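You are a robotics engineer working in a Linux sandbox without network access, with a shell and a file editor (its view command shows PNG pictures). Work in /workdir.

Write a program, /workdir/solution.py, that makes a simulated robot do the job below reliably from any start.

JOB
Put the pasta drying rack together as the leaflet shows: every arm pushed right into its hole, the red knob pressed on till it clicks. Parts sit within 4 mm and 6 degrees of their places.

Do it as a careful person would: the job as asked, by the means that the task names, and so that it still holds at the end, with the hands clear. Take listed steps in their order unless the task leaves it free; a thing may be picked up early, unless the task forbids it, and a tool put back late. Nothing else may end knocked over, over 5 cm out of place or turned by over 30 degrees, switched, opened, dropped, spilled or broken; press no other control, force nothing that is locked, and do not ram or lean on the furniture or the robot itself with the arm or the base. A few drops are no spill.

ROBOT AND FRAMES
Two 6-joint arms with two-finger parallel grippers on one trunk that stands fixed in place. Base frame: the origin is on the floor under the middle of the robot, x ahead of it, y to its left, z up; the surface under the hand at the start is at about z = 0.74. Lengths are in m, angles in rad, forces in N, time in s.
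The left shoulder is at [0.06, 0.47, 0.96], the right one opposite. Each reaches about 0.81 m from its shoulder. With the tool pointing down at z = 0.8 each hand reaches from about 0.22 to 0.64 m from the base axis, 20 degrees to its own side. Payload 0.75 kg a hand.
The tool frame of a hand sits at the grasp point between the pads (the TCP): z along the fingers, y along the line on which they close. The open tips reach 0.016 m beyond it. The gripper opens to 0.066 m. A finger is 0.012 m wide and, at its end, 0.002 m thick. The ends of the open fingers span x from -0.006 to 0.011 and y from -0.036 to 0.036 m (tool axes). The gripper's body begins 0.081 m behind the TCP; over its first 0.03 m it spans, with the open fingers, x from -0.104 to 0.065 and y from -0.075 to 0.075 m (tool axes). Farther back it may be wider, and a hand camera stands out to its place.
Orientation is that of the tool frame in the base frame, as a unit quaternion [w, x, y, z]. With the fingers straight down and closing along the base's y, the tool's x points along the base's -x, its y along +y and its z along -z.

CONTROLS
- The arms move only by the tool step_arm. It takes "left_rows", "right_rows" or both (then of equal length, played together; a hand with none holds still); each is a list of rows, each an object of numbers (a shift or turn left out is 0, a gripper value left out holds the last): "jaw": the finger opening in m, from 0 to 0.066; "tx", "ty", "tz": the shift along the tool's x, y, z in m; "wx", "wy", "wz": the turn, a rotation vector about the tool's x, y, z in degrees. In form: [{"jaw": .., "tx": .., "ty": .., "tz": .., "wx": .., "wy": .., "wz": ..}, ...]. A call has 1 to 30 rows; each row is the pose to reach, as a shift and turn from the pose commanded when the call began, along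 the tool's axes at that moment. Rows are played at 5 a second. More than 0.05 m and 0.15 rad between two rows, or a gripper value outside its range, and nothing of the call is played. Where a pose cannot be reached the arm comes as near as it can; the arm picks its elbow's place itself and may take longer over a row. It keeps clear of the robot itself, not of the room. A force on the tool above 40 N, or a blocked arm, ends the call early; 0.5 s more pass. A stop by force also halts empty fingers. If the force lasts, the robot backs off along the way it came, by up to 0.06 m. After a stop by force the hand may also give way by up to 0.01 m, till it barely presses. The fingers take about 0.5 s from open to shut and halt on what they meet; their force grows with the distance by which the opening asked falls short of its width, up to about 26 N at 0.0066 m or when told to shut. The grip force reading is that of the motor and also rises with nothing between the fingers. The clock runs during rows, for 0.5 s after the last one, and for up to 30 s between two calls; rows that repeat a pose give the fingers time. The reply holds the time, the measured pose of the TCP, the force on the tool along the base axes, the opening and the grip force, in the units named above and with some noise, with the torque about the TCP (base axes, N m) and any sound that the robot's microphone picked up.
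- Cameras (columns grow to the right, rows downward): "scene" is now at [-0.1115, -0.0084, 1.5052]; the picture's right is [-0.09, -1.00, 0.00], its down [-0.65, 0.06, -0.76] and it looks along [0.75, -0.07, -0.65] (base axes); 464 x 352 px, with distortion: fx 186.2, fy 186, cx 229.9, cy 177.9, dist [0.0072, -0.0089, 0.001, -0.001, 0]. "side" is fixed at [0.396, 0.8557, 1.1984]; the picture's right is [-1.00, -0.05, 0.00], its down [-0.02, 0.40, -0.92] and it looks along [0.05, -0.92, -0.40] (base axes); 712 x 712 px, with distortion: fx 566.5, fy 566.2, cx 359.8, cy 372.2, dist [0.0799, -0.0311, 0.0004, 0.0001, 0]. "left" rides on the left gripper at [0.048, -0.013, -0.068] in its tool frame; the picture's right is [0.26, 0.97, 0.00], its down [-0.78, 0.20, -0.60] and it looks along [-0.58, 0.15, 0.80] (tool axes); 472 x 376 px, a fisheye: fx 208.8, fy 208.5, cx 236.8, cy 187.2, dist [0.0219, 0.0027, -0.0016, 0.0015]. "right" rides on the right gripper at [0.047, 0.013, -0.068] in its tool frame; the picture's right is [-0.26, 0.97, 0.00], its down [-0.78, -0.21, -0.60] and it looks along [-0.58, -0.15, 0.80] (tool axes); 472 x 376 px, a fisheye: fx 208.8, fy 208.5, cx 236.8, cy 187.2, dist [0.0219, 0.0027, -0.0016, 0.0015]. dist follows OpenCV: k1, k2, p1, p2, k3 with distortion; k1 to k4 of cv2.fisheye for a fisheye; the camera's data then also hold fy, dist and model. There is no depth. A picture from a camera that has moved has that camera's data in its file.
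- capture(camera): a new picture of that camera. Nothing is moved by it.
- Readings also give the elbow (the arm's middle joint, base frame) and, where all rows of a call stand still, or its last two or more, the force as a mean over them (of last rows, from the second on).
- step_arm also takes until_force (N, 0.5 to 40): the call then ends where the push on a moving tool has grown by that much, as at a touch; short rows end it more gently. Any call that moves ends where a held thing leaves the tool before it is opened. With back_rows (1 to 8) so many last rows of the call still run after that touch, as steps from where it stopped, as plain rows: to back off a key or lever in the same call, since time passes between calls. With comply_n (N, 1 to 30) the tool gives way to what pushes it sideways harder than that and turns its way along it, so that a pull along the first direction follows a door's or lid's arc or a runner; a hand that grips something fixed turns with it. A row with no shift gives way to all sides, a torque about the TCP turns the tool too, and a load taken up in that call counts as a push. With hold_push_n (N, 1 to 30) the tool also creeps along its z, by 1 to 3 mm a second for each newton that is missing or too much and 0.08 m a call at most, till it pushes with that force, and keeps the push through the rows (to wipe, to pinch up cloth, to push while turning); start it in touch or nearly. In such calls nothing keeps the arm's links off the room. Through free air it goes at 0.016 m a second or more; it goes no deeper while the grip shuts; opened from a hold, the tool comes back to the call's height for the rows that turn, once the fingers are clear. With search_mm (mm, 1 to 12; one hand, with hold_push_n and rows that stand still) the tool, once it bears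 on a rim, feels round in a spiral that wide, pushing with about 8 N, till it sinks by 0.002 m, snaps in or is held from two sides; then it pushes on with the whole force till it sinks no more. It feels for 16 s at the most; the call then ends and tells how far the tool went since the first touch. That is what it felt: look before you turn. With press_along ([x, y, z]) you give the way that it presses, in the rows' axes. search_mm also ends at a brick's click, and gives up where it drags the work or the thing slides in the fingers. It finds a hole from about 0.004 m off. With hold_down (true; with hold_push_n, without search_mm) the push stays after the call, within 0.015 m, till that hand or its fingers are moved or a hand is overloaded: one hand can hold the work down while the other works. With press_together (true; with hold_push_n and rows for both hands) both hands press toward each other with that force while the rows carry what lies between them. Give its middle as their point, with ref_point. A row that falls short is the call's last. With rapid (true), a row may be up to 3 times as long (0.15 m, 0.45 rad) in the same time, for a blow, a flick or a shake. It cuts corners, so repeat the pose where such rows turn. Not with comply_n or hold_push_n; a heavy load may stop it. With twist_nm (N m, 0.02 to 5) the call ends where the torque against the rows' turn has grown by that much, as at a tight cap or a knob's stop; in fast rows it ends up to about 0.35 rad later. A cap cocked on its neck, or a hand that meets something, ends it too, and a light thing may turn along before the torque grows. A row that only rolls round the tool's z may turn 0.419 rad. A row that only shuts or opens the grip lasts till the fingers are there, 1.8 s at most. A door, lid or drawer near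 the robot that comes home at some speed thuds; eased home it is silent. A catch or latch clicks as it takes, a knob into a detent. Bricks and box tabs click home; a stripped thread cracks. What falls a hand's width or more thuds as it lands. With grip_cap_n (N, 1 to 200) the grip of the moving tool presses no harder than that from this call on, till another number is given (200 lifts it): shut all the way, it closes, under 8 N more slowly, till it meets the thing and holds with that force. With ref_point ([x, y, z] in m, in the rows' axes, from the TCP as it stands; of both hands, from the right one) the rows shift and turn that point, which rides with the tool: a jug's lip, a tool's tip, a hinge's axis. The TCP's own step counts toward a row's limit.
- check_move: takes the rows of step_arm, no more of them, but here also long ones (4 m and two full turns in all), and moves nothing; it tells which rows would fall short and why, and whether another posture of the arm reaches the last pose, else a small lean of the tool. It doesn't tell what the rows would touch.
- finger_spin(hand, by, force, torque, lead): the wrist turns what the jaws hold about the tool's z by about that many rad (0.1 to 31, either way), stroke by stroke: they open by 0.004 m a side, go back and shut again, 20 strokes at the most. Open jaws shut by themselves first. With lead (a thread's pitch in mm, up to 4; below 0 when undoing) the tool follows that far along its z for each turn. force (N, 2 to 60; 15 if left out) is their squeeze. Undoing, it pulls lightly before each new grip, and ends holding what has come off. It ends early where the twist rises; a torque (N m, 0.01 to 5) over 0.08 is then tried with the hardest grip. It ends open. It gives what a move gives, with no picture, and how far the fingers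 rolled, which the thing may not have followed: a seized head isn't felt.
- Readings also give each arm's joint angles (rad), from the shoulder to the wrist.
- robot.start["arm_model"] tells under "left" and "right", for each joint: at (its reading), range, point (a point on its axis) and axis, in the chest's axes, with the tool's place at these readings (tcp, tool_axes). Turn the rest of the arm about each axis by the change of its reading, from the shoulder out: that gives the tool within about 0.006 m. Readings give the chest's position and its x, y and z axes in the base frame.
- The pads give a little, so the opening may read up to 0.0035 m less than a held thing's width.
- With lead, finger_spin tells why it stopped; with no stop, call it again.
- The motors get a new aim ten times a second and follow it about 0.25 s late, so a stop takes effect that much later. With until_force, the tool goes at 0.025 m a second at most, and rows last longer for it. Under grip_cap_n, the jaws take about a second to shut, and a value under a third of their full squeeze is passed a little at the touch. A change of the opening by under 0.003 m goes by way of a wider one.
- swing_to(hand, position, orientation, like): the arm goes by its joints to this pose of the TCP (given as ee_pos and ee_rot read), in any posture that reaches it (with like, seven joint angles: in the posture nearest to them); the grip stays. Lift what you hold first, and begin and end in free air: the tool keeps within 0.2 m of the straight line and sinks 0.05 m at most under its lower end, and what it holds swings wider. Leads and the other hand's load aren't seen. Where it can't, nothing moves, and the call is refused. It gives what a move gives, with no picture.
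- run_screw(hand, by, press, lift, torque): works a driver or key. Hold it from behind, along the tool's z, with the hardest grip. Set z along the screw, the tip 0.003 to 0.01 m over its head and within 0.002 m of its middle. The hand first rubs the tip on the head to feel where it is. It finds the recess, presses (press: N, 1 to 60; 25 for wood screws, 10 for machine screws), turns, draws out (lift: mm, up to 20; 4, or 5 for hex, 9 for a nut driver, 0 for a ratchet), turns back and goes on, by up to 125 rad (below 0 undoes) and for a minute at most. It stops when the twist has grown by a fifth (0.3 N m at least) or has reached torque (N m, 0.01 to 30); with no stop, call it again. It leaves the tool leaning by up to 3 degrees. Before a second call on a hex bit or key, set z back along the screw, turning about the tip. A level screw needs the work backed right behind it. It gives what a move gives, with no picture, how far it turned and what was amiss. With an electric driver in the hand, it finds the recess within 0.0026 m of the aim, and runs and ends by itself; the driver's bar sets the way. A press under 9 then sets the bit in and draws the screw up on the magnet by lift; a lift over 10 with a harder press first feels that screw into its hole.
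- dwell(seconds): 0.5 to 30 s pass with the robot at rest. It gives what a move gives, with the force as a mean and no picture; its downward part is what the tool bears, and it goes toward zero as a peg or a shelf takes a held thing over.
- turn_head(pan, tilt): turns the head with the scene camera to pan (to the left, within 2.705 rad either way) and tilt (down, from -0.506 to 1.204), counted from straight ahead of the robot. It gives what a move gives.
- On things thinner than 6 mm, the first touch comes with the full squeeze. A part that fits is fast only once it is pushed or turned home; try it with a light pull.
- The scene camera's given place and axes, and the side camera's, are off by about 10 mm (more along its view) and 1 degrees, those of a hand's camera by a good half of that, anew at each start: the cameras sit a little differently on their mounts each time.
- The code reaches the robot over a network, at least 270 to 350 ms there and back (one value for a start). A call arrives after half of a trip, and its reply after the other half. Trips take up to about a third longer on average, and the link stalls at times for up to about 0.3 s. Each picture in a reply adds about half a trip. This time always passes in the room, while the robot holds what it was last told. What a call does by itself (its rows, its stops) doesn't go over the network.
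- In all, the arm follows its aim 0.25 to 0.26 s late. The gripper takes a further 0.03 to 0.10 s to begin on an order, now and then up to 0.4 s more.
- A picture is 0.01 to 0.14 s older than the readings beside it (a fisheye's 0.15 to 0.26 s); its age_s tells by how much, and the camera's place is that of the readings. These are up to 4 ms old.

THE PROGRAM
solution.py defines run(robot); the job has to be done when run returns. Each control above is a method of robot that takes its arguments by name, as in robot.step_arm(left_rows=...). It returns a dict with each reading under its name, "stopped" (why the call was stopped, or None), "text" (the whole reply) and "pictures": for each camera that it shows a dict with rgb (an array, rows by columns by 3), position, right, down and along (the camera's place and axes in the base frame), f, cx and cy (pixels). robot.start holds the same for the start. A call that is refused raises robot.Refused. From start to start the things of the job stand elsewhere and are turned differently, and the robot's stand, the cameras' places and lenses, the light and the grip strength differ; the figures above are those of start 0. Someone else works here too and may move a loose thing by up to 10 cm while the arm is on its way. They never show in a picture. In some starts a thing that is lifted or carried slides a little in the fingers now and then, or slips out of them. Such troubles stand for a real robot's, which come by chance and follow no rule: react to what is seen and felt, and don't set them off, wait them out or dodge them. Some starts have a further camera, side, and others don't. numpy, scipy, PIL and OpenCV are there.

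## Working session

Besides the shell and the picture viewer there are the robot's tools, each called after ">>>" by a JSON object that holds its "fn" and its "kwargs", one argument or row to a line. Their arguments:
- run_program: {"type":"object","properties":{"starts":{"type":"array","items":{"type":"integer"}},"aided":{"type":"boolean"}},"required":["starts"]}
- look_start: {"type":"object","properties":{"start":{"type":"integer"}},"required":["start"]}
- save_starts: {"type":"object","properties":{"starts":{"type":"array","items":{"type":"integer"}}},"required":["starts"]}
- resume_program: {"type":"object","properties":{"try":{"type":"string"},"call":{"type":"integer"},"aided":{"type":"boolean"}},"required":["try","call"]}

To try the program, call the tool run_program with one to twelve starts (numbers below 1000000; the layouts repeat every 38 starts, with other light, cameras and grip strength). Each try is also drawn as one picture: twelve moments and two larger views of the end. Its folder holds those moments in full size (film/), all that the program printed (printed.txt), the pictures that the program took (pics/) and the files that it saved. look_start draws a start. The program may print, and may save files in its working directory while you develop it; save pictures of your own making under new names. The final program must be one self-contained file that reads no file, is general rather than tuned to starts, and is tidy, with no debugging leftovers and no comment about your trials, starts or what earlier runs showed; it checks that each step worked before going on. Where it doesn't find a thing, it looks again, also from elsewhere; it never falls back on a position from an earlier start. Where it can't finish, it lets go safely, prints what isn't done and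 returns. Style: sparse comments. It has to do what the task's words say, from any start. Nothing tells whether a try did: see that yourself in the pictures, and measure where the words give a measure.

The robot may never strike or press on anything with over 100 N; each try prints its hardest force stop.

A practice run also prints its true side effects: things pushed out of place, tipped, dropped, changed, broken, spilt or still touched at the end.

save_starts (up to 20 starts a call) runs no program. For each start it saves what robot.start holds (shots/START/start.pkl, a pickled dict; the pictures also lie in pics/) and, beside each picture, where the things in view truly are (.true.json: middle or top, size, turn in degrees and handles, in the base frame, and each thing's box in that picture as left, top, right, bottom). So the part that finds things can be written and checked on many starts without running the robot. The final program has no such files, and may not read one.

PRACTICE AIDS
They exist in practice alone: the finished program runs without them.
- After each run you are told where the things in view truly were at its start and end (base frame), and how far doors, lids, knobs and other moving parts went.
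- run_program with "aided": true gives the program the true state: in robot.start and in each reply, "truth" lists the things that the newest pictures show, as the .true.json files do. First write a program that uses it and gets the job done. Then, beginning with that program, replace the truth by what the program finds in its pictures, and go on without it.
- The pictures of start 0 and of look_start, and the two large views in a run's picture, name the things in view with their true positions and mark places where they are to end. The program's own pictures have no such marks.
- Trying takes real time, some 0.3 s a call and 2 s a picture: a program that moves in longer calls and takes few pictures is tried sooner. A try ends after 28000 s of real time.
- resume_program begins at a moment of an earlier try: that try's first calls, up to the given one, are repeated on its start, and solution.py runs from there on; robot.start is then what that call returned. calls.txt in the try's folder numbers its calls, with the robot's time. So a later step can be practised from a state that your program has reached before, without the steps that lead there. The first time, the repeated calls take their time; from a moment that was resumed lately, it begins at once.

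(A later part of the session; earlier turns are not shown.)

```bash
cd /workdir && cat src/c_shapes.py src/c_tones.py src/d_arm.py
```

```text
# ---------------------------------------------------------------- the parts
# Frames: foot at the socket's mouth, post at the tenon's end, knob at the peg's end (all z up);
# a dowel (one of the rack's arms) at its middle with z along it; a board at the middle of its top.

TABLE, BOARD_HEIGHT = 0.74, 0.012
FOOT_HALF, FOOT_HEIGHT, SOCKET_HALF = 0.08, 0.026, 0.0126
POST_R, POST_LENGTH, TENON_HALF, TENON_LENGTH = 0.02, 0.245, 0.011, 0.02
HOLE_DEPTH = 0.029
DOWEL_R, DOWEL_HALF = 0.006, 0.075
PEG_R, PEG_LENGTH = 0.0049, 0.0118
KNOB_PROFILE = np.c_[[0, 12.9, 13.6, 17.5, 17.4, 15.3, 4.2, 0], [11.8, 11.8, 15, 22.9, 31.7, 35.7, 43, 43]] / 1000
PAD = np.array([0.0037, 0, 0.002])
QUARTERS = [turn(Z * k * np.pi / 2) for k in range(4)]
HOLES = [turn(Z * 135 * DEG * i) @ frame([POST_R, 0, 0.1049 + 0.01662 * i], aim(np.pi, 0)) for i in range(8)]
BORE = arc(0.006, 0.003, 0, np.pi, 16, 1)


def countersink():
    out, depth = BORE[:, 6:], np.zeros(len(BORE))
    for _ in range(8):
        P = out * (0.0084 - 0.8 * depth)[:, None] + np.outer(depth, Z)
        depth = POST_R - np.sqrt(POST_R ** 2 - P[:, 1] ** 2)
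    return np.c_[P, unit(np.roll(P, -1, 0) - np.roll(P, 1, 0)), out * (out[:, :1] < 0)]


RIM = countersink()


def fingers_shape(width):
    E = []
    for side in ([1, 1, 1], [1, -1, 1]):
        tip = np.array([PAD[0], width / 2, 0.016])
        for a, b, bright in (([-4.2, 0, 0], [4.2, 0, 0], Z), ([-5.5, 0, -1.5], [-10.6, 0, -30], -X),
                             ([5.6, 0, -1.5], [12.5, 8.5, -30], X)):
            E.append(line((tip + np.array(a) / 1000) * side, (tip + np.array(b) / 1000) * side, 12, bright))
    return lambda eye: np.vstack(E)


def finger_hulls(tool, width):
    P = np.array([[-5.3, 0, 16], [5.3, 0, 16], [-5.3, 2, 16], [5.3, 2, 16], [-20, 2.5, -65], [22, 14, -37],
                  [24, 28, -40], [-24, 28, -40], [20, 10, -70], [20, 28, -70]]) / 1000 + [PAD[0], width / 2, 0]
    P = np.array([a + (b - a) * t for a in P for b in P for t in (0, 0.25, 0.5)])
    rail = [[0.015, y, z] for y in (-0.015, 0.015) for z in (-0.073, -0.1)]
    return [apply(tool, points) for points in (P, P * [1, -1, 1], rail)]


def outline(half_x, half_y, r):
    E = []
    for k, Q in enumerate(QUARTERS):
        a, b = (half_y, half_x) if k % 2 else (half_x, half_y)
        E += [moved(Q, line([a, r - b, 0], [a, b - r, 0], 10, X)),
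              moved(Q @ frame([a - r, b - r, 0]), arc(r, 0, np.pi / 4, np.pi / 4, 4, 1))]
    return np.vstack(E)


def slab(eye, E, height):
    facing = (unit(eye - E[:, :3]) * E[:, 6:]).sum(1)
    low, crease = E[facing > 0.1], E[facing > 0.3]
    low[:, 2] -= height
    crease[:, 6:] *= -1
    return np.vstack([E[facing < -0.05], low, crease])


FOOT_OUTLINE = outline(FOOT_HALF, FOOT_HALF, 0.0203)
SOCKET = np.vstack([moved(Q, line([SOCKET_HALF, -0.01, 0], [SOCKET_HALF, 0.01, 0], 6, X)) for Q in QUARTERS])


def foot_shape(eye):
    E = slab(eye, FOOT_OUTLINE, FOOT_HEIGHT - 0.002)
    return np.vstack([E, SOCKET[unit(eye - SOCKET[:, :3])[:, 2] * 0.4 < np.abs((unit(eye) * SOCKET[:, 6:]).sum(1))]])


def plain_post_shape(eye):
    near = heading(eye)
    E = [flanks(eye, POST_R, TENON_LENGTH + 0.004, POST_LENGTH - 0.003, 30), arc(POST_R, TENON_LENGTH, near, 1.2, 12)]
    if eye[2] > POST_LENGTH + 0.01:
        E += [arc(POST_R - 0.0005, POST_LENGTH, near + np.pi, 1.2, 12), arc(0.005, POST_LENGTH, 0, np.pi, 8, 1)]
    else:
        E.append(arc(POST_R, POST_LENGTH - 0.0005, near, 1.2, 12))
    return np.vstack(E)


def post_shape(eye, first_open=0, tenon=True):
    E = [plain_post_shape(eye)]
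    for H in HOLES[first_open:]:
        e = unit(apply(inv(H), eye))
        if e[2] < -0.35:
            bore = -e[2] - BORE[:, 6:] @ e > 0.15
            rim = (~bore | (np.abs(BORE[:, 6]) > 0.7)) & (RIM[:, 1] / POST_R * e[1] - e[2] > 0.15)
            E.append(moved(H, np.vstack([BORE[bore], RIM[rim]])))
    for Q in QUARTERS if tenon else ():
        e, h = Q[:3, :3].T @ eye, TENON_HALF
        seen = TENON_LENGTH - 0.002 - max(e[2] - TENON_LENGTH, 0) * 0.009 / (norm(e[:2]) - POST_R)
        if e[0] > 0.03 and seen > 0:
            E.append(moved(Q, line([h, -0.009, 0], [h, 0.009, 0], 6)))
        if (e[0] > h) != (e[1] > h) and seen > 0:
            E.append(moved(Q, line([h, h, 0.002], [h, h, 0.002 + seen], 5)))
    return np.vstack(E)


def dowel_shape(eye, bright=0, span=(-DOWEL_HALF, DOWEL_HALF)):
    E = [flanks(eye, DOWEL_R, span[0] + 0.003, span[1] - 0.003, 18, bright)]
    for end in np.sign([z for z in span if abs(z) == DOWEL_HALF]):
        side = heading(eye) + (np.pi if eye[2] * end > DOWEL_HALF else 0)
        rim = arc(DOWEL_R - 0.0006, end * (DOWEL_HALF - 0.0003), side, 0.9, 9)
        rim[:, 8] = end * bright
        E.append(rim)
    return np.vstack(E)


def rack_shape(eye, count):
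    """The post in its foot, with the roots of the arms that are in."""
    E = [post_shape(eye, count, False)]
    for H in HOLES[:count]:
        root = moved(H, flanks(apply(inv(H), eye), DOWEL_R, -0.04, -0.004, 6))
        ray = unit(eye[:2] - root[:, :2])
        ahead = -(root[:, :2] * ray).sum(1)
        E.append(root[(ahead < 0) | (norm(root[:, :2] + ray * ahead[:, None], axis=1) > POST_R + 0.001)])
    return np.vstack(E)


def lathe(eye, profile):
    """Outline of a turned body whose profile is given as rows of radius and height."""
    (r, z), (dr, dz) = profile[:-1].T, np.diff(profile, axis=0).T
    edge = np.arccos(np.clip((dz * r + dr * (eye[2] - z)) / (dz * norm(eye[:2]) + 1e-12), -1, 1))
    E = []
    for (k, t), s in itertools.product(enumerate(edge), (1, -1)):
        if 0 < t < np.pi:
            E.append(moved(turn(Z * (heading(eye) + s * t)), line(*np.insert(profile[k:k + 2], 1, 0, 1), 4)))
        if k and abs(t - edge[k - 1]) > 0.25:
            E.append(arc(*profile[k], heading(eye) + s * (t + edge[k - 1]) / 2, abs(t - edge[k - 1]) / 2, 4))
    return np.vstack(E)


def knob_shape(eye, peg=True):
    E = [lathe(eye, KNOB_PROFILE)]
    seen = PEG_LENGTH - max(eye[2] - PEG_LENGTH, 0) * 0.008 / max(norm(eye[:2]) - 0.013, 1e-3)
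    if peg and seen > 0.003:
        E += [flanks(eye, PEG_R, 0.001, seen - 0.001, 5), arc(PEG_R - 0.0003, 0, heading(eye), 1, 5)]
    return np.vstack(E)


# ---------------------------------------------------------------- finding things from afar
# A stencil's rows are points of a thing with a weight: above 0 on it, below 0 just beside it.

CELL = 0.004
FIELD = np.stack(np.meshgrid(np.arange(0.12, 0.92, CELL), np.arange(-0.72, 0.72, CELL), 0, indexing="ij"), -1)[:, :, 0]

# Log brightness, red over green and green over blue, all against the table: mean, then spread.
TONES = {"table": [[0, 0, 0], [0.18, 0.025, 0.035]], "wood": [[-0.15, 0.045, 0.075], [0.22, 0.03, 0.045]],
         "foot": [[-0.4, 0.26, 0.14], [0.25, 0.06, 0.08]], "board": [[-0.9, -0.01, -0.07], [0.25, 0.06, 0.1]],
         "knob": [[-0.8, 0.75, 0], [0.45, 0.22, 0.25]]}


def lattice(xs, ys, zs):
    return np.array(list(itertools.product(xs, ys, zs)), float)


def stencil(on, beside):
    return np.vstack([np.c_[P, np.full(len(P), sign / len(P))] for P, sign in ((on, 1), (beside, -1))])


def bar_stencil(r, z0, z1):
    along, off = np.linspace(z0 + r / 2, z1 - r / 2, 14), 1.25 * r + 0.007
    ends = lattice([0], [-r / 2, 0, r / 2], [z0 - off, z1 + off])
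    return stencil(lattice([0], [-r / 3, r / 3], along), np.vstack([lattice([0], [-off, off], along), ends]))


FOOT_STENCIL = stencil(np.vstack([outline(h, h, 0.02)[::2, :3] for h in (0.072, 0.045)]), outline(0.095, 0.095, 0.035)[:, :3])
RUNGS = [frame([x, 0, 0.018], aim(np.pi / 2, 0)) for x in np.arange(-0.14, 0.036, 0.002)]
POST_STENCIL = bar_stencil(POST_R, TENON_LENGTH, POST_LENGTH)
DOWEL_STENCIL = bar_stencil(DOWEL_R, -DOWEL_HALF, DOWEL_HALF)
RUNG_STENCIL = stencil(*[lattice([0], off, [-0.03, -0.015, 0, 0.015, 0.03]) for off in ([-0.02, 0.02], [-0.002, 0.002])])
BOARD_STENCIL = np.vstack([stencil(outline(0.143, 0.084, 0.01)[:, :3], outline(0.165, 0.105, 0.02)[:, :3]),
                           stencil(*[lattice(np.arange(0.05, 0.13, 0.015) * s, [-0.047, 0.047], [0.01]) for s in (1, -1)]) * [1, 1, 1, 0.25]])
KNOB_STENCIL = stencil(arc(0.012, 0.027, 0, np.pi, 8)[:, :3], arc(0.034, 0.027, 0, np.pi, 12)[:, :3])


class Overview:
    """A picture sorted by colour and laid out on level planes."""

    def __init__(self, view):
        self.view, self.planes = view, {}
        r, g, b = np.log(cv2.GaussianBlur(view.rgb, (0, 0), 0.6) + 8).transpose(2, 0, 1)
        light = (r + g + b) / 3
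        tone = np.dstack([light, r - g + 0.18 * light, g - b + 0.15 * light])
        uv = view.project(FIELD[45:170:3, 55:-55:3] + Z * TABLE)
        self.tone = tone - np.median(view.sample(uv, tone)[view.sample(uv, view.free) > 0.99], 0)
        odds = {name: np.exp(-0.5 * (((self.tone - mean) / size) ** 2).sum(2)) for name, (mean, size) in TONES.items()}
        self.maps = {name: np.float32(p / (sum(odds.values()) + 0.005)) * view.free for name, p in odds.items()}

    def plane(self, name, z):
        if (name, z) not in self.planes:
            self.planes[name, z] = np.pad(self.view.sample(self.view.project(FIELD + Z * z), self.maps[name]), 80)
        return self.planes[name, z]

    def rate(self, name, marks, T):
        return self.view.sample(self.view.project(apply(T, marks[:, :3])), self.maps[name]) @ marks[:, 3]

    def rungs(self, board):
        """The dowels that lie in the board's rests."""
        scores = np.array([self.rate("board", RUNG_STENCIL, board @ T) for T in RUNGS])
        return [board @ T for k, T in enumerate(RUNGS) if scores[k] > 0.25 and k - min(k, 15) + scores[k - min(k, 15):k + 16].argmax() == k]

    def scan(self, name, marks, stances, least, apart=0.1):
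        """The best places, as score and pose, for a thing that rests in one of the stances."""
        scores = np.zeros((len(stances),) + FIELD.shape[:2], np.float32)
        for score, T in zip(scores, stances):
            for (x, y, z), weight in zip(apply(T, marks[:, :3]), marks[:, 3]):
                i, j = 80 + round(x / CELL), 80 + round(y / CELL)
                score += float(weight) * self.plane(name, round(z, 3))[i:i + len(score), j:j + score.shape[1]]
        best, found = scores.max(0), []
        while best.max() > least and len(found) < 4:
            i, j = np.unravel_index(best.argmax(), best.shape)
            found.append((best[i, j], frame(FIELD[i, j]) @ stances[scores[:, i, j].argmax()]))
            best[norm(FIELD - FIELD[i, j], axis=2) < apart] = 0
        return found


def stances(z, span=0, step=1, R=np.eye(3)):
    return [frame(Z * z, rot(Z * a * DEG) @ R) for a in np.arange(0, span + step / 2, step)]


# ---------------------------------------------------------------- arm geometry and path planning

SHOULDER = np.array([0.06, -0.47, 0.96])
UPPER, FORE, HAND, BEND = 0.30594, 0.3, 0.2, 0.1974
LOW = np.array([-3.054, -1.815, 0.035, -3.054, -1.833, -3.054])
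HIGH = np.array([3.054, 1.2217, 3.107, 3.054, 2.199, 3.054])

# Bodies are sets of balls: x, y, z, radius.
FINGER = np.array([[3, 2, 11, 6], [3, 4, 0, 9], [3, 7, -13, 13], [-7, 11, -28, 13], [14, 11, -28, 13],
                   [-10, 15, -42, 15], [18, 15, -42, 15], [3, 18, -62, 22]]) / 1000
PALM = np.array([[x, y, -85, 20] for x in (-11, 17) for y in (-60, -30, 0, 30, 60)]
                + [[56, 13, -80, 14], [-4, 0, -110, 32], [0, 0, -145, 37], [0, 0, -175, 35], [0, 0, -200, 35],
                   [-80, 0, -112, 30], [-45, 0, -120, 20]]) / 1000
NOTHING = np.zeros((0, 4))


def rod(a, b, r):
    n = int(norm(np.subtract(b, a)) / max(1.2 * r, 0.015)) + 2
    return np.c_[np.linspace(a, b, n), np.full(n, r)]


def placed(T, balls):
    return np.c_[apply(T, balls[:, :3]), balls[:, 3]]


def shell(balls):
    """Points on the skin of the balls."""
    return (balls[:, None, :3] + balls[:, None, 3:] * unit(lattice(*[(-1, 0, 1)] * 3))).reshape(-1, 3)


def spin(axis, angles):
    return rot(np.outer(angles, axis))


class Chain:
    """Kinematics of one arm, for many postures at once; the left arm mirrors the right."""

    def __init__(self, side):
        self.flip = np.array([1, -1.0 if side == "left" else 1, 1])
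        self.shoulder = SHOULDER * self.flip

    def links(self, q):
        q = np.atleast_2d(q)
        base = spin(Z, q[:, 0])
        elbow = SHOULDER + (base @ spin(Y, q[:, 1] + BEND))[..., 2] * UPPER
        fore = base @ spin(Y, q[:, 1] + q[:, 2])
        wrist = elbow + fore[..., 2] * FORE
        R = fore @ spin(Z, q[:, 3]) @ spin(Y, q[:, 4]) @ spin(Z, q[:, 5])
        T = np.tile(np.eye(4), (len(q), 1, 1))
        T[:, :3, :3], T[:, :3, 3] = R * np.outer(self.flip, self.flip), (wrist + R[..., 2] * HAND) * self.flip
        return elbow * self.flip, wrist * self.flip, T

    def forward(self, q):
        T = self.links(q)[2]
        return T if np.ndim(q) == 2 else T[0]

    def inverse(self, T):
        """Both wrist solutions for each pose, and their margin to the limits (below 0: out of reach)."""
        T = np.reshape(T, (-1, 4, 4))
        R = T[:, :3, :3] * np.outer(self.flip, self.flip)
        w = T[:, :3, 3] * self.flip - R[..., 2] * HAND - SHOULDER
        reach = norm(w, axis=1)
        d = np.clip(reach, 0.05, UPPER + FORE - 1e-6)
        yaw, lean = np.arctan2(w[:, 1], w[:, 0]), np.arctan2(norm(w[:, :2], axis=1), w[:, 2])
        upper = lean - np.arccos((UPPER ** 2 + d * d - FORE ** 2) / (2 * UPPER * d))
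        fore = lean + np.arccos((FORE ** 2 + d * d - UPPER ** 2) / (2 * FORE * d))
        W = (spin(Z, yaw) @ spin(Y, fore)).transpose(0, 2, 1) @ R
        q = np.stack([np.c_[yaw, upper - BEND, fore - upper + BEND, np.arctan2(s * W[:, 1, 2], s * W[:, 0, 2]),
                            s * np.arccos(np.clip(W[:, 2, 2], -1, 1)), np.arctan2(s * W[:, 2, 1], -s * W[:, 2, 0])]
                      for s in (1, -1)], 1)
        margin = np.minimum(np.minimum(q - LOW, HIGH - q).min(2), 6 * (UPPER + FORE - reach)[:, None])
        return q, margin

    def trace(self, poses, q):
        """The postures that lead on from q through the poses; None if the arm can't follow."""
        path = []
        for options, margin in zip(*self.inverse(np.array(poses))):
            k = np.abs(options - q).max(1).argmin()
            if margin[k] < 0 or np.abs(options[k] - q).max() > 1.7:
                return None
            q = options[k]
            path.append(q)

    def ease(self, tracks, branch=0):
        """Postures along each track of poses, and how easily the arm follows it (below 0: it can't)."""
        q, margin = self.inverse(np.array(tracks))
        q = q[:, branch].reshape(len(tracks), -1, 6)
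        margin = np.minimum(margin[:, branch].reshape(q.shape[:2]), np.abs(q[..., 4]) - 0.15).min(1)
        return q, np.clip(1.3 - np.abs(np.diff(q, axis=1, prepend=q[:, :1])).max((1, 2)), None, margin.clip(None, 0.35))

    def body(self, q, width, load=NOTHING):
        """Balls of fingers, load, palm and arm, in that order, for each posture."""
        elbow, wrist, T = self.links(q)
        finger = FINGER + [0, width / 2, 0, 0]
        hand = np.vstack([finger, finger * [1, -1, 1, 1], load, PALM * np.r_[self.flip, 1]])
        centres = hand[:, :3] @ T[:, :3, :3].transpose(0, 2, 1) + T[:, None, :3, 3]
        arm = [wrist + (elbow - wrist) * t for t in np.linspace(0.13, 1, 7)] + [(elbow + self.shoulder) / 2]
        radii = np.r_[hand[:, 3], [0.036] * 6, 0.05, 0.05]
        centres = np.concatenate([centres, np.stack(arm, 1)], 1)
        return np.concatenate([centres, np.broadcast_to(radii[:, None], centres.shape[:2] + (1,))], 2)


def spacing(bodies, balls):
    """For each ball of each body, the room to the nearest of the other balls."""
    if not len(balls):
        return np.ones(bodies.shape[:2])
    P, O = np.float32(bodies[..., :3].reshape(-1, 3)), np.float32(balls[:, :3])
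    near = [(np.sqrt(np.maximum((p * p).sum(1)[:, None] - 2 * p @ O.T + (O * O).sum(1), 0)) - np.float32(balls[:, 3])).min(1)
            for p in np.array_split(P, len(P) // 4000 + 1)]
    return np.concatenate(near).reshape(bodies.shape[:2]) - bodies[..., 3]


def steps(a, b, size=0.06):
    n = int(np.abs((b - a) * [1, 1, 1, 0.55, 0.55, 0.45]).max() / size) + 1
    return a + np.outer(np.arange(1, n + 1) / n, b - a)


def find_path(chain, start, goal, room):
    """Via postures from start to goal that keep clear of everything; room rates postures."""
    rng = np.random.default_rng(1)
    ends = room(np.array([start, goal]))
    nodes = [start, goal]
    for q in (start, goal):
        T = chain.forward(q)
        for up, back in ((0.06, 0), (0, 0.06), (0.06, 0.06), (0.15, 0.03), (0.1, 0.12), (0.25, 0.1)):
            lifted = chain.trace([frame(Z * up * t) @ T @ frame(-Z * back * t) for t in (0.3, 0.6, 1)], q)
            nodes += [] if lifted is None else [lifted[-1]]
    mixes = start + np.outer(rng.random(60), goal - start) + rng.normal([0, -0.35, 0, 0, 0, 0], 0.3, (60, 6))
    mixes = np.clip(mixes, LOW + 0.1, HIGH - 0.1)
    nodes = np.vstack([nodes, mixes[room(mixes) > 0.05][:16]])
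    cost = norm((nodes[:, None] - nodes) * [1, 1, 1, 0.3, 0.4, 0.2], axis=2) + 0.05
    checked = set()
    while True:
        total, before = dijkstra(np.where(np.isfinite(cost), cost, 0), indices=0, return_predecessors=True)
        if not np.isfinite(total[1]):
            return None
        route = [1]
        while route[0]:
            route.insert(0, before[route[0]])
        fresh = [edge for edge in zip(route, route[1:]) if edge not in checked]
        if not fresh:
            return nodes[route]
        for a, b in fresh:
            path = steps(nodes[a], nodes[b], 0.025)
            free, tips = room(path), chain.forward(path)[:, :3, 3]
            away = norm(tips[:, None] - chain.forward(nodes[:2])[:, :3, 3], axis=2)
            needed = np.minimum((ends - 0.004 + 0.1 * away).min(1), 0.015)
            wanted = np.minimum((ends + 0.4 * away).min(1), 0.05)
            cost[a, b] += np.inf if (free < needed).any() else 12 * np.maximum(wanted - free, 0).sum()
            checked.add((a, b))
```

```bash
cd /workdir && cat src/e_rig.py src/f_joint.py
```

```text
# ---------------------------------------------------------------- driving the robot

OPEN = 0.066


class Trouble(Exception):
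    """A step didn't work."""


class Unseen(Trouble):
    """A thing wasn't where it was looked for."""


class Stuck(Trouble):
    """The held part has to be put down and taken anew."""


def friction_band(chain, q):
    """How far each joint rests from its command after a move up, and after a move down."""
    elbow, wrist, T = chain.links(q)
    way = unit(wrist - chain.shoulder - np.outer(wrist[:, 2] - chain.shoulder[2], Z))
    e, w, t = (((p - chain.shoulder) * way).sum(1) for p in (elbow, wrist, T[:, :3, 3]))
    a, b = (e + w + t)[:, None] / 3, ((w + t) / 2 - e)[:, None]
    up = np.array([-2.9, -0.4, -4, -2.6, -3, -2.3]) + a * [0, 14, 0, 0, 0, 0] + b * [0, 0, 19, 0, 0, 0]
    down = np.array([2.7, 0.5, 3.3, 0.7, 4, 1]) + a * [0, 85, 0, 0, 0, 0] + b * [0, 0, 39, 0, 0, 0]
    return up / 1000, down / 1000


def straight(A, B, step=0.01):
    x = gap(A, B)
    n = int(max(norm(x[:3]) / step, norm(x[3:]) / (5 * step))) + 1
    return [A @ twist(x * (k + 1) / n) for k in range(n)]


class Arm(Chain):
    """Poses and postures are true ones, the readings' error taken out; only command and orders are in the robot's terms."""

    def __init__(self, rig, side):
        super().__init__(side)
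        self.rig, self.side = rig, side
        self.error, self.bias = np.zeros(6), np.zeros(6)
        self.command = self.pose
        self.mount = self.camera_fix = None
        self.part = self.held = None

    def reading(self, name):
        return self.rig.state[f"{self.side}_{name}"]

    @property
    def q(self):
        return np.delete(self.reading("joint angles"), 2) + self.error

    @property
    def correction(self):
        return self.forward(self.q) @ inv(self.forward(self.q - self.error))

    @property
    def pose(self):
        R = Rotation.from_quat(np.roll(self.reading("ee_rot"), -1)).as_matrix()
        return self.correction @ frame(self.reading("ee_pos"), R)

    @property
    def width(self):
        return self.reading("width")

    @property
    def load(self):
        return placed(self.held, self.part.balls) if self.part else NOTHING

    def balls(self):
        return self.body(self.q, self.width, self.load)[0]

    def play(self, poses, jaw=None, **options):
        rows = []
        for T in poses:
            rows += straight(rows[-1] if rows else self.command, T, 0.028)
        for k in range(0, len(rows), 30):
            shifts = [gap(self.command, T) * np.repeat([1, 1 / DEG], 3) for T in rows[k:k + 30]]
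            shifts = [dict(zip(("tx", "ty", "tz", "wx", "wy", "wz"), x.tolist())) for x in shifts]
            shifts = shifts if jaw is None else [dict(x, jaw=jaw) for x in shifts]
            reply = self.rig.call("step_arm", **{self.side + "_rows": shifts}, **options)
            self.command = rows[k:k + 30][-1]
            if reply["stopped"]:
                self.resync()
                raise Trouble(f"the {self.side} arm was stopped: {reply['stopped']}")

    def lead(self, path, before):
        """The commands that bring the joints to the postures of path in spite of friction and sag."""
        way = np.clip(np.diff(path, axis=0, prepend=before[None]) / 0.001, -1, 1)
        up, down = friction_band(self, path)
        return path - (up + down) / 2 - way * (up - down) / 2 - self.bias - self.error

    def exact_q(self):
        path = self.trace([self.pose], self.q)
        return self.q if path is None else path[0]

    def learn(self, q):
        miss = self.exact_q() - q
        if np.abs(miss).max() < 0.1:
            self.bias = np.clip(self.bias + 0.6 * np.clip(miss, -0.02, 0.02), -0.04, 0.04)

    def swing(self, q):
        order = self.lead(q[None], self.q)[0]
        T = self.forward(order)
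        reply = self.rig.call("swing_to", hand=self.side, position=T[:3, 3].tolist(), like=np.insert(order, 2, 0).tolist(),
                              orientation=np.roll(Rotation.from_matrix(T[:3, :3]).as_quat(), 1).tolist())
        self.command = T
        return reply

    def resync(self):
        try:
            self.swing(self.q)
        except Trouble:
            self.command = inv(self.correction) @ self.pose

    def slide(self, *poses, step=0.01, free=True, **options):
        """Straight from where the hand is through the poses; free: nothing is touched at the end."""
        line_up = [self.pose]
        for T in poses:
            line_up += straight(line_up[-1], T, step)
        path = self.trace(line_up[1:], self.q)
        if path is None:
            raise Trouble(f"the {self.side} arm can't reach")
        self.play(self.forward(self.lead(path, self.exact_q())), **options)
        if free:
            self.learn(path[-1])

    def settle(self, T, tolerance=0.001, tries=4):
        for _ in range(tries):
            x = gap(self.pose, T)
            if norm(x[:3]) < tolerance and norm(x[3:]) < 15 * tolerance:
                break
            self.slide(T)

    def glide(self, q, **options):
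        self.play(self.forward(self.lead(steps(self.q, q), self.q)), **options)

    def rise(self, height=1.1):
        """Lifts the hand by the shoulder, which takes it straight up at first."""
        path = self.q - np.outer(np.arange(0, 1, 0.02), np.eye(6)[1])
        self.glide(path[np.argmax(self.forward(path)[:, 2, 3] > height)])

    def nudge(self, *shifts, **options):
        """Small moves on from the present command, with the slack of joints that turn back taken up first."""
        q = self.exact_q()
        path, order = self.trace([frame(shift) @ self.pose for shift in shifts], q), self.trace([self.command], q)
        if path is None or order is None:
            raise Trouble(f"the {self.side} arm can't reach")
        orders, order = [], order[0]
        for before, goal in zip([q, *path], path):
            way = np.sign(goal - before) * (np.abs(goal - before) > 0.0015)
            order = order + goal - before
            order = order + way * (way * (self.lead(goal[None], before)[0] - order) - 0.004).clip(0)
            orders.append(order)
        self.play(self.forward(np.array(orders)), **options)

    def stages(self, a, b):
        """Splits a joint move so that the tool runs nearly straight in each part."""
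        tips = self.forward(np.linspace(a, b, 9))[:, :3, 3]
        if norm(tips - np.linspace(tips[0], tips[-1], 9), axis=1).max() < 0.035 and np.abs(b - a).max() < 2:
            return [b]
        return self.stages(a, (a + b) / 2) + self.stages((a + b) / 2, b)

    def travel(self, goal, jaw=None, ignore=()):
        width = max(self.width, jaw or 0)
        route = find_path(self, self.q, goal, lambda q: self.rig.room(self, q, width, self.load, ignore))
        if route is None:
            raise Trouble(f"no clear way for the {self.side} arm")
        for a, b in zip(route, route[1:]):
            for q in self.stages(a, b):
                try:
                    stopped = self.swing(q)["stopped"]
                except Trouble:
                    stopped = self.glide(q)
                if stopped or np.abs(self.q - q).max() > 0.25:
                    self.resync()
                    raise Trouble(f"the {self.side} arm was stopped on its way: {stopped}")
        self.learn(goal)
        if jaw is not None and abs(jaw - self.width) > 0.002:
            self.grip(jaw)

    def grip(self, jaw, force=200):
        self.play([self.command] * 2, min(jaw, OPEN), grip_cap_n=force)

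    def look(self):
        view = View(self.rig.picture(self.side))
        view.pose = self.correction @ view.pose @ self.camera_fix
        view.tool = view.pose @ inv(self.mount)
        return view.without(finger_hulls(view.tool, self.part.width if self.part else self.width))

    def calibrate(self):
        """Finds how the camera truly sits on the hand from the outline of the open fingers."""
        view = View(self.rig.picture(self.side))
        fit = view.search(fingers_shape(self.width), self.pose, spread(0.006, 0.008, view.eye(self.pose)), 4000)
        if fit.share < 0.65:
            return False
        self.mount = inv(fit.pose) @ view.pose
        self.camera_fix = inv(view.pose) @ self.pose @ self.mount
        return True


class Rig:
    def __init__(self, robot):
        self.robot, self.state = robot, robot.start
        self.left, self.right = Arm(self, "left"), Arm(self, "right")
        self.arms = self.left, self.right
        self.bodies, self.slabs, self.snaps = {}, [], 0

    def call(self, name, **arguments):
        try:
            reply = getattr(self.robot, name)(**arguments)
        except self.robot.Refused as refusal:
            raise Trouble(f"{name} was refused: {refusal}")
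        self.snaps += any(word in str(reply.get("heard")) for word in ("snap", "click"))
        if "left_ee_pos" in reply:
            self.state = reply
        return reply

    def picture(self, camera):
        return self.call("capture", camera=camera)["pictures"][camera]

    def other(self, arm):
        return self.left if arm is self.right else self.right

    def room(self, arm, q, width, load=NOTHING, ignore=()):
        """How clear the arm is of the table, the things and the other arm in each posture."""
        bodies = arm.body(q, width, load)
        things = [balls for name, balls in self.bodies.items() if name not in ignore]
        things += [] if "other arm" in ignore else [self.other(arm).balls()]
        x, z, r = bodies[..., 0], bodies[..., 2], bodies[..., 3]
        room = np.minimum(spacing(bodies, np.vstack(things + [NOTHING])), z - r - TABLE)
        for T, half in self.slabs:
            P = apply(inv(T), bodies[..., :3])
            outside = np.dstack([np.abs(P[..., :2]) - half, P[..., 2]])
            room = np.minimum(room, norm(outside.clip(0), axis=2) - r)
        trunk = np.maximum(x - 0.17, z - 0.92) - r
        return np.minimum(room, trunk).min(1)


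# ---------------------------------------------------------------- fitting one part into another

@dataclass(eq=False)
class Part:
    name: str
    shape: object
    lead_shape: object  # what shows of it from the side while it is held
    sunk_shape: object  # and once it is in its hole
    balls: np.ndarray
    width: float
    jaw: float
    tip: np.ndarray  # the end that goes in first, with z pointing the way in
    depth: float
    slant: float  # how far askew it may enter


DOWN = turn(X * np.pi)
POST = Part("post", post_shape, post_shape, partial(post_shape, tenon=False),
            rod(Z * 0.02, Z * 0.228, 0.021), 2 * POST_R, OPEN, DOWN, TENON_LENGTH, 1.8 * DEG)
DOWEL = Part("arm", dowel_shape, partial(dowel_shape, span=(0.032, DOWEL_HALF)), partial(dowel_shape, span=(-DOWEL_HALF, 0.043)),
             rod(-Z * 0.069, Z * 0.069, 0.0065), 2 * DOWEL_R, 0.042, frame(Z * DOWEL_HALF), HOLE_DEPTH, 1.4 * DEG)
KNOB = Part("knob", knob_shape, knob_shape, partial(knob_shape, peg=False),
            np.array([[0, 0, 0.027, 0.0185], [0, 0, 0.005, 0.007]]), 0.035, OPEN, DOWN, PEG_LENGTH, 2.5 * DEG)
DITHER = np.array([[0, 0], [0, 0], [1, 0], [-1, 0], [0, 1], [0, -1]]) * 0.0015


def locate(view, shape, T, cov, what, wide=False):
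    fit = view.search(shape, T, cov) if wide else view.follow(shape, T, cov)
    if fit.share < 0.45 + 0.015 * fit.surprise:
        raise Unseen(f"the {what} wasn't seen where it should be")
    return fit


def felt(arm, wide=True):
    """Looks how the held part sits in the fingers, where it may have slid or swung."""
    view, A = arm.look(), adjoint(inv(arm.held))
    guess, slide = view.tool @ arm.held, 0.004 if not wide else 0.016 if arm.part is POST else 0.008
    cov = A @ spread([slide, 0.001, slide], [0.02, 0.12, 0.02]) @ A.T
    fit = locate(view, arm.part.shape, guess, cov, "held " + arm.part.name, wide)
    arm.held = inv(view.tool) @ (fit.pose if arm.part is POST else respun(fit.pose, guess))
    return view, fit


class Joint:
    """A held part on its way into a hole of the site, with the other hand looking on from the side."""

    def __init__(self, arm, watcher, shape, site, seen, hole):
        self.arm, self.watcher, self.part = arm, watcher, arm.part
        self.shape, self.seen, self.last, self.hole = shape, seen, seen, hole
        self.target, self.tip = site @ hole, arm.held @ arm.part.tip

    def offset(self):
        """The tip's pose in the hole's frame, by the arm's readings."""
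        return inv(self.target) @ self.arm.pose @ self.tip

    def compare(self, view, site, part):
        """The tip's pose in the hole's frame as one picture shows it, and its covariance."""
        tip = part.pose @ self.part.tip
        offset = inv(site.pose @ self.hole) @ tip
        A, B, ray = adjoint(inv(tip) @ site.pose), adjoint(inv(self.part.tip)), np.r_[view.eye(tip), 0, 0, 0]
        cov = A @ inv(site.info) @ A.T + B @ inv(part.info) @ B.T + np.outer(ray, ray) * (0.003 * norm(ray) / self.part.width) ** 2
        return offset if self.part is POST else respun(offset, np.eye(4)), cov + spread(0.0003, 0.004)

    def covering(self, T):
        return [shell(placed(T, self.part.balls))] + list(finger_hulls(T @ inv(self.arm.held), self.arm.width))

    def side_view(self):
        """The watcher's picture, the site in it, and where the readings put the part."""
        view = self.watcher.look()
        guess = self.seen @ self.hole @ self.offset() @ inv(self.part.tip)
        site = locate(view.without(self.covering(guess)), self.shape, self.last, spread(0.003, 0.025), "hole")
        self.last = site.pose
        return view, site, guess

    def own_view(self, view, part, offset, cov):
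        guess, A = part.pose @ self.part.tip @ inv(offset) @ inv(self.hole), adjoint(self.hole)
        view = view.without(self.covering(part.pose)[:1])
        try:
            return [self.compare(view, locate(view, self.shape, guess, A @ (cov + spread(0.002, 0.02)) @ A.T, "hole"), part)]
        except Unseen:
            return []

    def measure(self, wide=False):
        before = self.arm.held
        own = felt(self.arm, wide) if wide or self.part is not POST else None
        self.tip = self.arm.held @ inv(before) @ self.tip
        view, site, guess = self.side_view()
        cov = spread(*((0.009, 0.05) if wide else (0.003, 0.025)), self.part.tip[:3, 3])
        view = view if wide else view.without(self.covering(guess)[1:])
        estimates = [self.compare(view, site, locate(view, self.part.lead_shape, guess, cov, self.part.name, wide))]
        if self.part is not POST:
            estimates += self.own_view(*own, *estimates[0])
        self.seen, self.tip = site.pose, inv(self.arm.pose) @ self.target @ fuse(estimates)

    def progress(self):
        """How deep the tip is in, and how far the hole has given way."""
        view, site, T = self.side_view()
        if self.part is not DOWEL:
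            cov = spread(0.003, 0.025, self.part.tip[:3, 3])
            T = locate(view.without(self.covering(T)[1:]), self.part.sunk_shape, T, cov, self.part.name).pose
        tip, moved_hole = (inv(site.pose @ self.hole) @ T @ self.part.tip)[:3, 3], inv(self.seen @ self.hole) @ site.pose @ self.hole
        return (tip[2] if norm(tip[:2]) < 0.007 else 0), moved_hole[2, 3]

    def stand_off(self, distance):
        """Brings the tip before the hole, coming from behind so that no joint has slack on the way in."""
        self.arm.slide(*[self.target @ frame(-Z * d) @ inv(self.tip) for d in (distance + 0.007, distance)])

    def creep(self, aside, advance):
        x = self.offset()[:3, 3]
        self.arm.nudge(self.target[:3, :3] @ np.r_[0.8 * (aside - x[:2]) * (x[2] < -0.001), advance])

    def push(self, distance, **options):
        n = int(abs(distance) / 0.004) + 1
        self.arm.nudge(*np.outer(np.arange(1, n + 1) / n, self.target[:3, 2] * distance), **options)

    def align(self):
        for k in range(5):
            self.stand_off(0.013)
            self.measure()
            x = gap(frame(-Z * 0.013), self.offset())
            if norm(x[:3]) < 0.005 and norm(x[3:]) < self.part.slant * (1 + k / 4):
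                return
        raise Trouble(f"the {self.part.name} wouldn't line up")

    def enter(self):
        """Gets the tip a little way into the hole."""
        self.measure(wide=True)
        for aside in DITHER:
            self.align()
            for k in range(7):
                x = self.offset()[:3, 3]
                if x[2] > -0.005 and norm(x[:2] - aside) < 0.0007:
                    break
                self.creep(aside, np.clip(0.6 * (-0.003 - x[2]), -0.003, 0.004))
            for _ in range(3):
                self.creep(aside, 0.004)
            depth, give = self.progress()
            if 0.0025 < depth <= 0.006:
                self.push(0.005)
                depth, give = self.progress()
            if depth > 0.006:
                return depth
        self.stand_off(0.03)
        raise Trouble(f"the {self.part.name} wouldn't go in")

    def drive(self, depth):
        """Pushes on until the part bottoms."""
        self.push(self.part.depth - depth + 0.002)
        for _ in range(6):
            before, depth = depth, self.progress()[0]
            if depth > self.part.depth - 0.002 or depth < before + 0.0005:
                break
            self.push(0.004)

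    def stroke(self, depth):
        """Sends a dowel home with fingers that slide along it: held fast, it would wedge in the loose post."""
        for _ in range(6):
            self.arm.grip(0, 1)
            with suppress(Trouble):
                self.push(max(HOLE_DEPTH + 0.005 - depth, 0.006))
            depth, give = self.progress()
            if depth > HOLE_DEPTH + 0.006 or depth > HOLE_DEPTH - 0.001 and give > 0.004 + 0.04 * self.hole[2, 3]:
                break
```

```bash
cd /workdir && sed -n 1,250p src/g_job.py
```

```text
# ---------------------------------------------------------------- the job

BOARD_TOP, FOOT_TOP = TABLE + BOARD_HEIGHT, TABLE + FOOT_HEIGHT
SEAT = frame(-Z * TENON_LENGTH)
FACING = {"left": 105 * DEG, "right": -105 * DEG}


@dataclass
class Spot:
    """Where a part seems to be, with the free height under the place to grip it."""
    name: str
    pose: np.ndarray
    under: float


def grasps(part, spot):
    """Ways to take the part, as cost, the part's pose, and the tool's pose in the part's frame."""
    standing = spot.pose[2, 2] > 0.9
    if part is DOWEL:
        ends, height, roll, angles = (np.eye(4), DOWN), 0.015, np.pi, (45, 55, 65)
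    else:
        height = 0.028 if part is KNOB else 0.2 if standing else 0.15
        ends, roll, angles = (np.eye(4),), 0, (145, 135, 125, 155, 115, 105) if standing else (125, 115, 135, 105)
    for end, (rank, angle) in itertools.product(ends, enumerate(angles)):
        T = spot.pose @ end
        for way in np.arange(24) * 15 * DEG if standing else [heading(-T[2])]:
            G = frame(Z * height) @ turn(Z * way) @ turn(Y * angle * DEG) @ turn(Z * roll)
            across, _, along = np.abs((T @ G)[2, :3])
            short = max(0.014 - (spot.under - 0.0005 - 0.005 * across) / max(along, 0.3), 0.005 * (part is KNOB))
            yield 0.1 * rank, T, G @ frame(-PAD - Z * min(short, 0.012))


def entry(part, H, G):
    return [H @ frame(Z * d) @ inv(part.tip) @ G for d in (-0.055 if part is POST else -0.035, 0, part.depth + 0.012)]


def vantage(target, azimuth, elevation, distance):
    """The tool's pose that shows target just clear of the fingertips."""
    R = aim(azimuth, elevation + 19 * DEG)
    return frame(target - distance * aim(azimuth, elevation)[:, 2], R) @ frame([-0.048, 0, 0.068])


class Job(Rig):
    def __init__(self, robot):
        super().__init__(robot)
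        self.skew, self.foot, self.rack, self.count = np.zeros(3), None, None, 0
        self.spots, self.empty = {}, []

    def holder(self):
        return next((arm for arm in self.arms if arm.part), None)

    def park(self):
        for arm in sorted(self.arms, key=lambda arm: -arm.pose[2, 3]):
            T = frame(np.array([0.33, -0.44, 1.13]) * arm.flip, aim(0, 55 * DEG))
            if norm(gap(arm.pose, T)[:3]) > 0.03:
                arm.travel(arm.inverse(T)[0][0, 0])

    def prepare(self):
        for arm in self.arms:
            arm.rise()
        self.park()
        self.call("turn_head", pan=0, tilt=0.85)
        for arm in self.arms:
            arm.grip(OPEN)
            if not arm.calibrate():
                raise Trouble(f"the {arm.side} camera doesn't show its fingers")

    # -------------------------------------------------------- looking

    def register(self):
        """Measures the errors of the joints' readings and of the head camera by looking at the foot from many sides."""
        self.skew, sights = np.zeros(3), []
        self.survey()
        posts = [spot.pose[1, 3] for spot in self.spots[POST][:1]]
        for arm in self.arms[::-1] if posts and posts[0] > self.foot[1, 3] else self.arms:
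            for azimuth, elevation, distance in ((0, 55, 0.36), (-45, 50, 0.3), (0, 30, 0.3), (45, 45, 0.3), (20, 70, 0.28)):
                centre = self.foot[:3, 3]
                with suppress(Trouble):
                    self.watch(arm, centre, heading(centre - arm.shoulder) + azimuth * DEG, elevation * DEG, distance)
                    sights.append((arm, arm.q, inv(arm.forward(arm.q)) @ self.see_foot(arm, True)[1]))
            self.park()
        if min(sum(sight[0] is arm for sight in sights) for arm in self.arms) < 2:
            raise Unseen("the foot wasn't seen often enough")

        def misfit(x):
            foot = frame([x[12], x[13], 0]) @ self.foot @ turn(Z * x[14])
            errors = dict(zip(self.arms, (x[:6], x[6:12])))
            gaps = [gap(foot, arm.forward(q + errors[arm]) @ T) / np.repeat([0.002, 0.012], 3) for arm, q, T in sights]
            return np.concatenate(gaps + [x[:12] / np.tile([0.03, 0.012, 0.015, 0.05, 0.035, 0.035], 2)])

        fit = least_squares(misfit, np.zeros(15), loss="soft_l1", x_scale=0.01)
        if np.abs(fit.fun).max() > 6:
            raise Trouble("the looks at the foot don't agree")
        for arm, error in zip(self.arms, (fit.x[:6], fit.x[6:12])):
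            arm.error = arm.error + error
        self.skew += np.r_[fit.x[12:14], 0]

    def survey(self):
        """Finds where everything is, roughly, from the head camera."""
        self.park()
        view = View(self.picture("scene"))
        view.pose = frame(self.skew) @ view.pose
        scene = Overview(view)
        feet = scene.scan("foot", FOOT_STENCIL, stances(FOOT_TOP, 87, 3), 0.4)
        if not feet:
            raise Unseen("the foot wasn't found")
        self.foot = feet[0][1]
        boards = [T for _, T in scene.scan("board", BOARD_STENCIL, stances(BOARD_TOP, 357, 3), 0.5, 0.17)[:2]]
        rungs = [T for board in boards for T in scene.rungs(board)]
        knobs = scene.scan("knob", KNOB_STENCIL, stances(TABLE + 0.006), 0.35)
        posts = [] if self.rack is not None else scene.scan("wood", POST_STENCIL, stances(TABLE + 0.003), 0.45)
        self.spots = {DOWEL: [Spot(f"arm {k}", T, 0.018) for k, T in enumerate(rungs)],
                      KNOB: [Spot(f"knob {k}", T, 0.028) for k, (_, T) in enumerate(knobs)],
                      POST: [Spot(f"post {k}", T, 0.2) for k, (_, T) in enumerate(posts)]}
        self.slabs = [(self.foot, (FOOT_HALF, FOOT_HALF))] + [(T, (0.155, 0.095)) for T in boards]
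        self.bodies = {}
        for part, spots in self.spots.items():
            spots[:] = [] if self.holder() and self.holder().part is part and part is not DOWEL else spots
            spots.sort(key=lambda spot: sum(norm(spot.pose[:3, 3] - p) < 0.025 for p in self.empty))
            self.bodies.update({spot.name: placed(spot.pose, part.balls) for spot in spots[:8 if part is DOWEL else 1]})
        if self.rack is not None:
            shift = np.r_[self.foot[:2, 3] - self.rack[:2, 3], 0]
            self.note_rack(frame(shift) @ self.rack if norm(shift) > 0.02 else self.rack)

    def note_rack(self, T):
        self.rack = T
        arms = [placed(H, rod(Z * 0.005, -Z * 0.117, 0.007)) for H in HOLES[:self.count]]
        self.bodies["rack"] = placed(T, np.vstack([POST.balls] + arms))

    def rack_shape(self, eye):
        return rack_shape(eye, self.count)

    def see_rack(self, arm, yaw=0.06):
        view = arm.look()
        T = view.search(self.rack_shape, self.rack, view.doubt(self.rack, 0.01, yaw)).pose
        fit = locate(view, self.rack_shape, *view.whirl(self.rack_shape, T), "rack")
        self.note_rack(view.upright(fit.pose, FOOT_TOP - TENON_LENGTH))
        return fit.pose

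    def recognise(self, view, part, spot):
        T = spot.pose
        if part is POST:
            T = locate(view, plain_post_shape, T, view.doubt(T, 0.02), "post", True).pose
            return locate(view, post_shape, *view.whirl(post_shape, T), "post").pose
        shape = (lambda eye: dowel_shape(eye, -1)) if part is DOWEL else part.shape
        return respun(locate(view, shape, T, view.doubt(T, 0.012, 0.05), part.name, True).pose, T)

    def watch(self, arm, target, azimuth, elevation, distance, keep_off=NOTHING):
        """Takes the camera as near to the wanted view of target as it can get with room to spare."""
        tilts = [e for e in np.arange(-30, 41, 10) * DEG if e >= 0 or elevation + e > 28 * DEG]
        changes = lattice(np.arange(-60, 61, 10) * DEG, tilts, distance * np.array([0, 0.14, 0.28]))
        poses = [[vantage(target, azimuth + a, elevation + e, distance + d)] for a, e, d in changes]
        q, ease = (np.concatenate(x) for x in zip(arm.ease(poses, 0), arm.ease(poses, 1)))
        q, cost = q[ease > 0.04, 0], (np.tile(np.abs(changes) @ [1, 1.2, 8], 2) - ease)[ease > 0.04]
        self.bodies["other hand"] = keep_off
        try:
            room = self.room(arm, q, OPEN, ignore=("other arm",)) if len(q) else np.zeros(0)
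            if not (room > 0.012).any():
                raise Trouble(f"the {arm.side} hand has nowhere to look from")
            cost += 60 * (0.03 - room).clip(0) + 100 * (room <= 0.012) + 0.04 * np.abs(q - arm.q).sum(1)
        finally:
            del self.bodies["other hand"]
        arm.travel(q[cost.argmin()], OPEN)

    # -------------------------------------------------------- taking and leaving

    def entries(self, arm, part, G, holes):
        """For each way into a hole: its cost, and the postures along it."""
        q, ease = arm.ease([entry(part, H, G) for _, H in holes])
        return np.array([c for c, _ in holes]) - 3 * ease + 0.15 * np.abs(q[:, 1, 3]) + 100 * (ease < 0.04), q

    def plan(self, arm, part, spot, holes):
        """The best grasp that the arm can reach and also bring to a hole: cost, part's pose, grasp, posture before it."""
        options = list(grasps(part, spot))
        q, ease = arm.ease([[T @ G @ frame(-Z * 0.04), T @ G, frame(Z * 0.05) @ T @ G] for _, T, G in options])
        best = (100,)
        for k in np.flatnonzero(ease > 0.04):
            cost, T, G = options[k]
            cost += self.entries(arm, part, G, holes)[0].min() - 3 * ease[k] + 0.15 * abs(q[k, 1, 3])
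            if cost < best[0]:
                room = self.room(arm, q[k], part.jaw, ignore=(spot.name, "other arm")).min()
                cost += 60 * max(0.004 - room, 0) + 100 * (room < -0.012)
                best = min(best, (cost, T, G, q[k, 0]), key=lambda option: option[0])
        return best

    def close_on(self, arm, part, shape, T, G):
        """Homes in on the part from a little way off, and grips it."""
        for back in (0.015, 0):
            view = arm.look()
            pose = locate(view, shape, T, view.doubt(T, 0.002), part.name, back > 0).pose
            T = pose if part is POST else respun(pose, T)
            arm.slide(T @ G @ frame(-Z * back))
        arm.settle(T @ G, 0.0015, 3)
        held = inv(arm.pose) @ T
        arm.grip(part.width + 0.007)
        arm.grip(0, 200 if part is POST else 4)
        if not -0.006 < arm.width - part.width < 0.003:
            self.let_go(arm, part)
            raise Trouble(f"the fingers missed the {part.name}")
        return frame(-Y * apply(held, G[:3, 3] * Z)[1]) @ held

    def fetch(self, arm, part, spot, holes):
        cost, T, G, q = self.plan(arm, part, spot, holes)
        above = [arm.trace([T @ G @ frame(-Z * 0.07), frame(Z * up) @ T @ G @ frame(-Z * back)], q)
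                 for up, back in ((0.05, 0.1), (0.02, 0.1), (0.02, 0.07))]
        arm.travel(next((path[-1] for path in above if path is not None), q), part.jaw)
        try:
            spot = Spot(spot.name, self.recognise(arm.look(), part, spot), spot.under)
        except Unseen:
            self.empty.append(spot.pose[:3, 3])
            raise
        self.bodies[spot.name] = placed(spot.pose, part.balls)
        best = self.plan(arm, part, spot, holes)
        if best[0] > 50:
            raise Trouble(f"the {part.name} is out of reach")
        _, T, G, q = best
        arm.travel(q)
        arm.held = self.close_on(arm, part, (lambda eye: dowel_shape(eye, -1)) if part is DOWEL else part.shape, T, G)
        arm.part = part
        del self.bodies[spot.name]
        above = frame(Z * 0.05) @ arm.pose
        arm.slide(frame(Z * 0.02) @ arm.pose, step=0.004)
        arm.grip(0)
        arm.slide(above)
        felt(arm)

    def fetch_any(self, part, holes):
        if not self.spots[part]:
            raise Unseen(f"the {part.name} wasn't found")
        spot = self.spots[part][0]
        cost, arm = min(((self.plan(arm, part, spot, holes)[0], arm) for arm in self.arms), key=lambda option: option[0])
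        if cost > 50:
            self.empty.append(spot.pose[:3, 3])
            raise Trouble(f"the {part.name} is out of reach")
        self.fetch(arm, part, spot, holes)
        return arm

    def let_go(self, arm, part):
        arm.slide(arm.pose, free=False)
        arm.part = None
        arm.grip(part.width + 0.007)
        arm.grip(part.jaw)
        arm.slide(arm.pose @ frame(-Z * 0.05))

    # -------------------------------------------------------- the steps

    def bring(self, arm, holes, see, side, elevation, distance):
        """Sets up the other hand to watch, then carries the held part to the hole."""
        watcher, part = self.other(arm), arm.part
        seen = site = None
```

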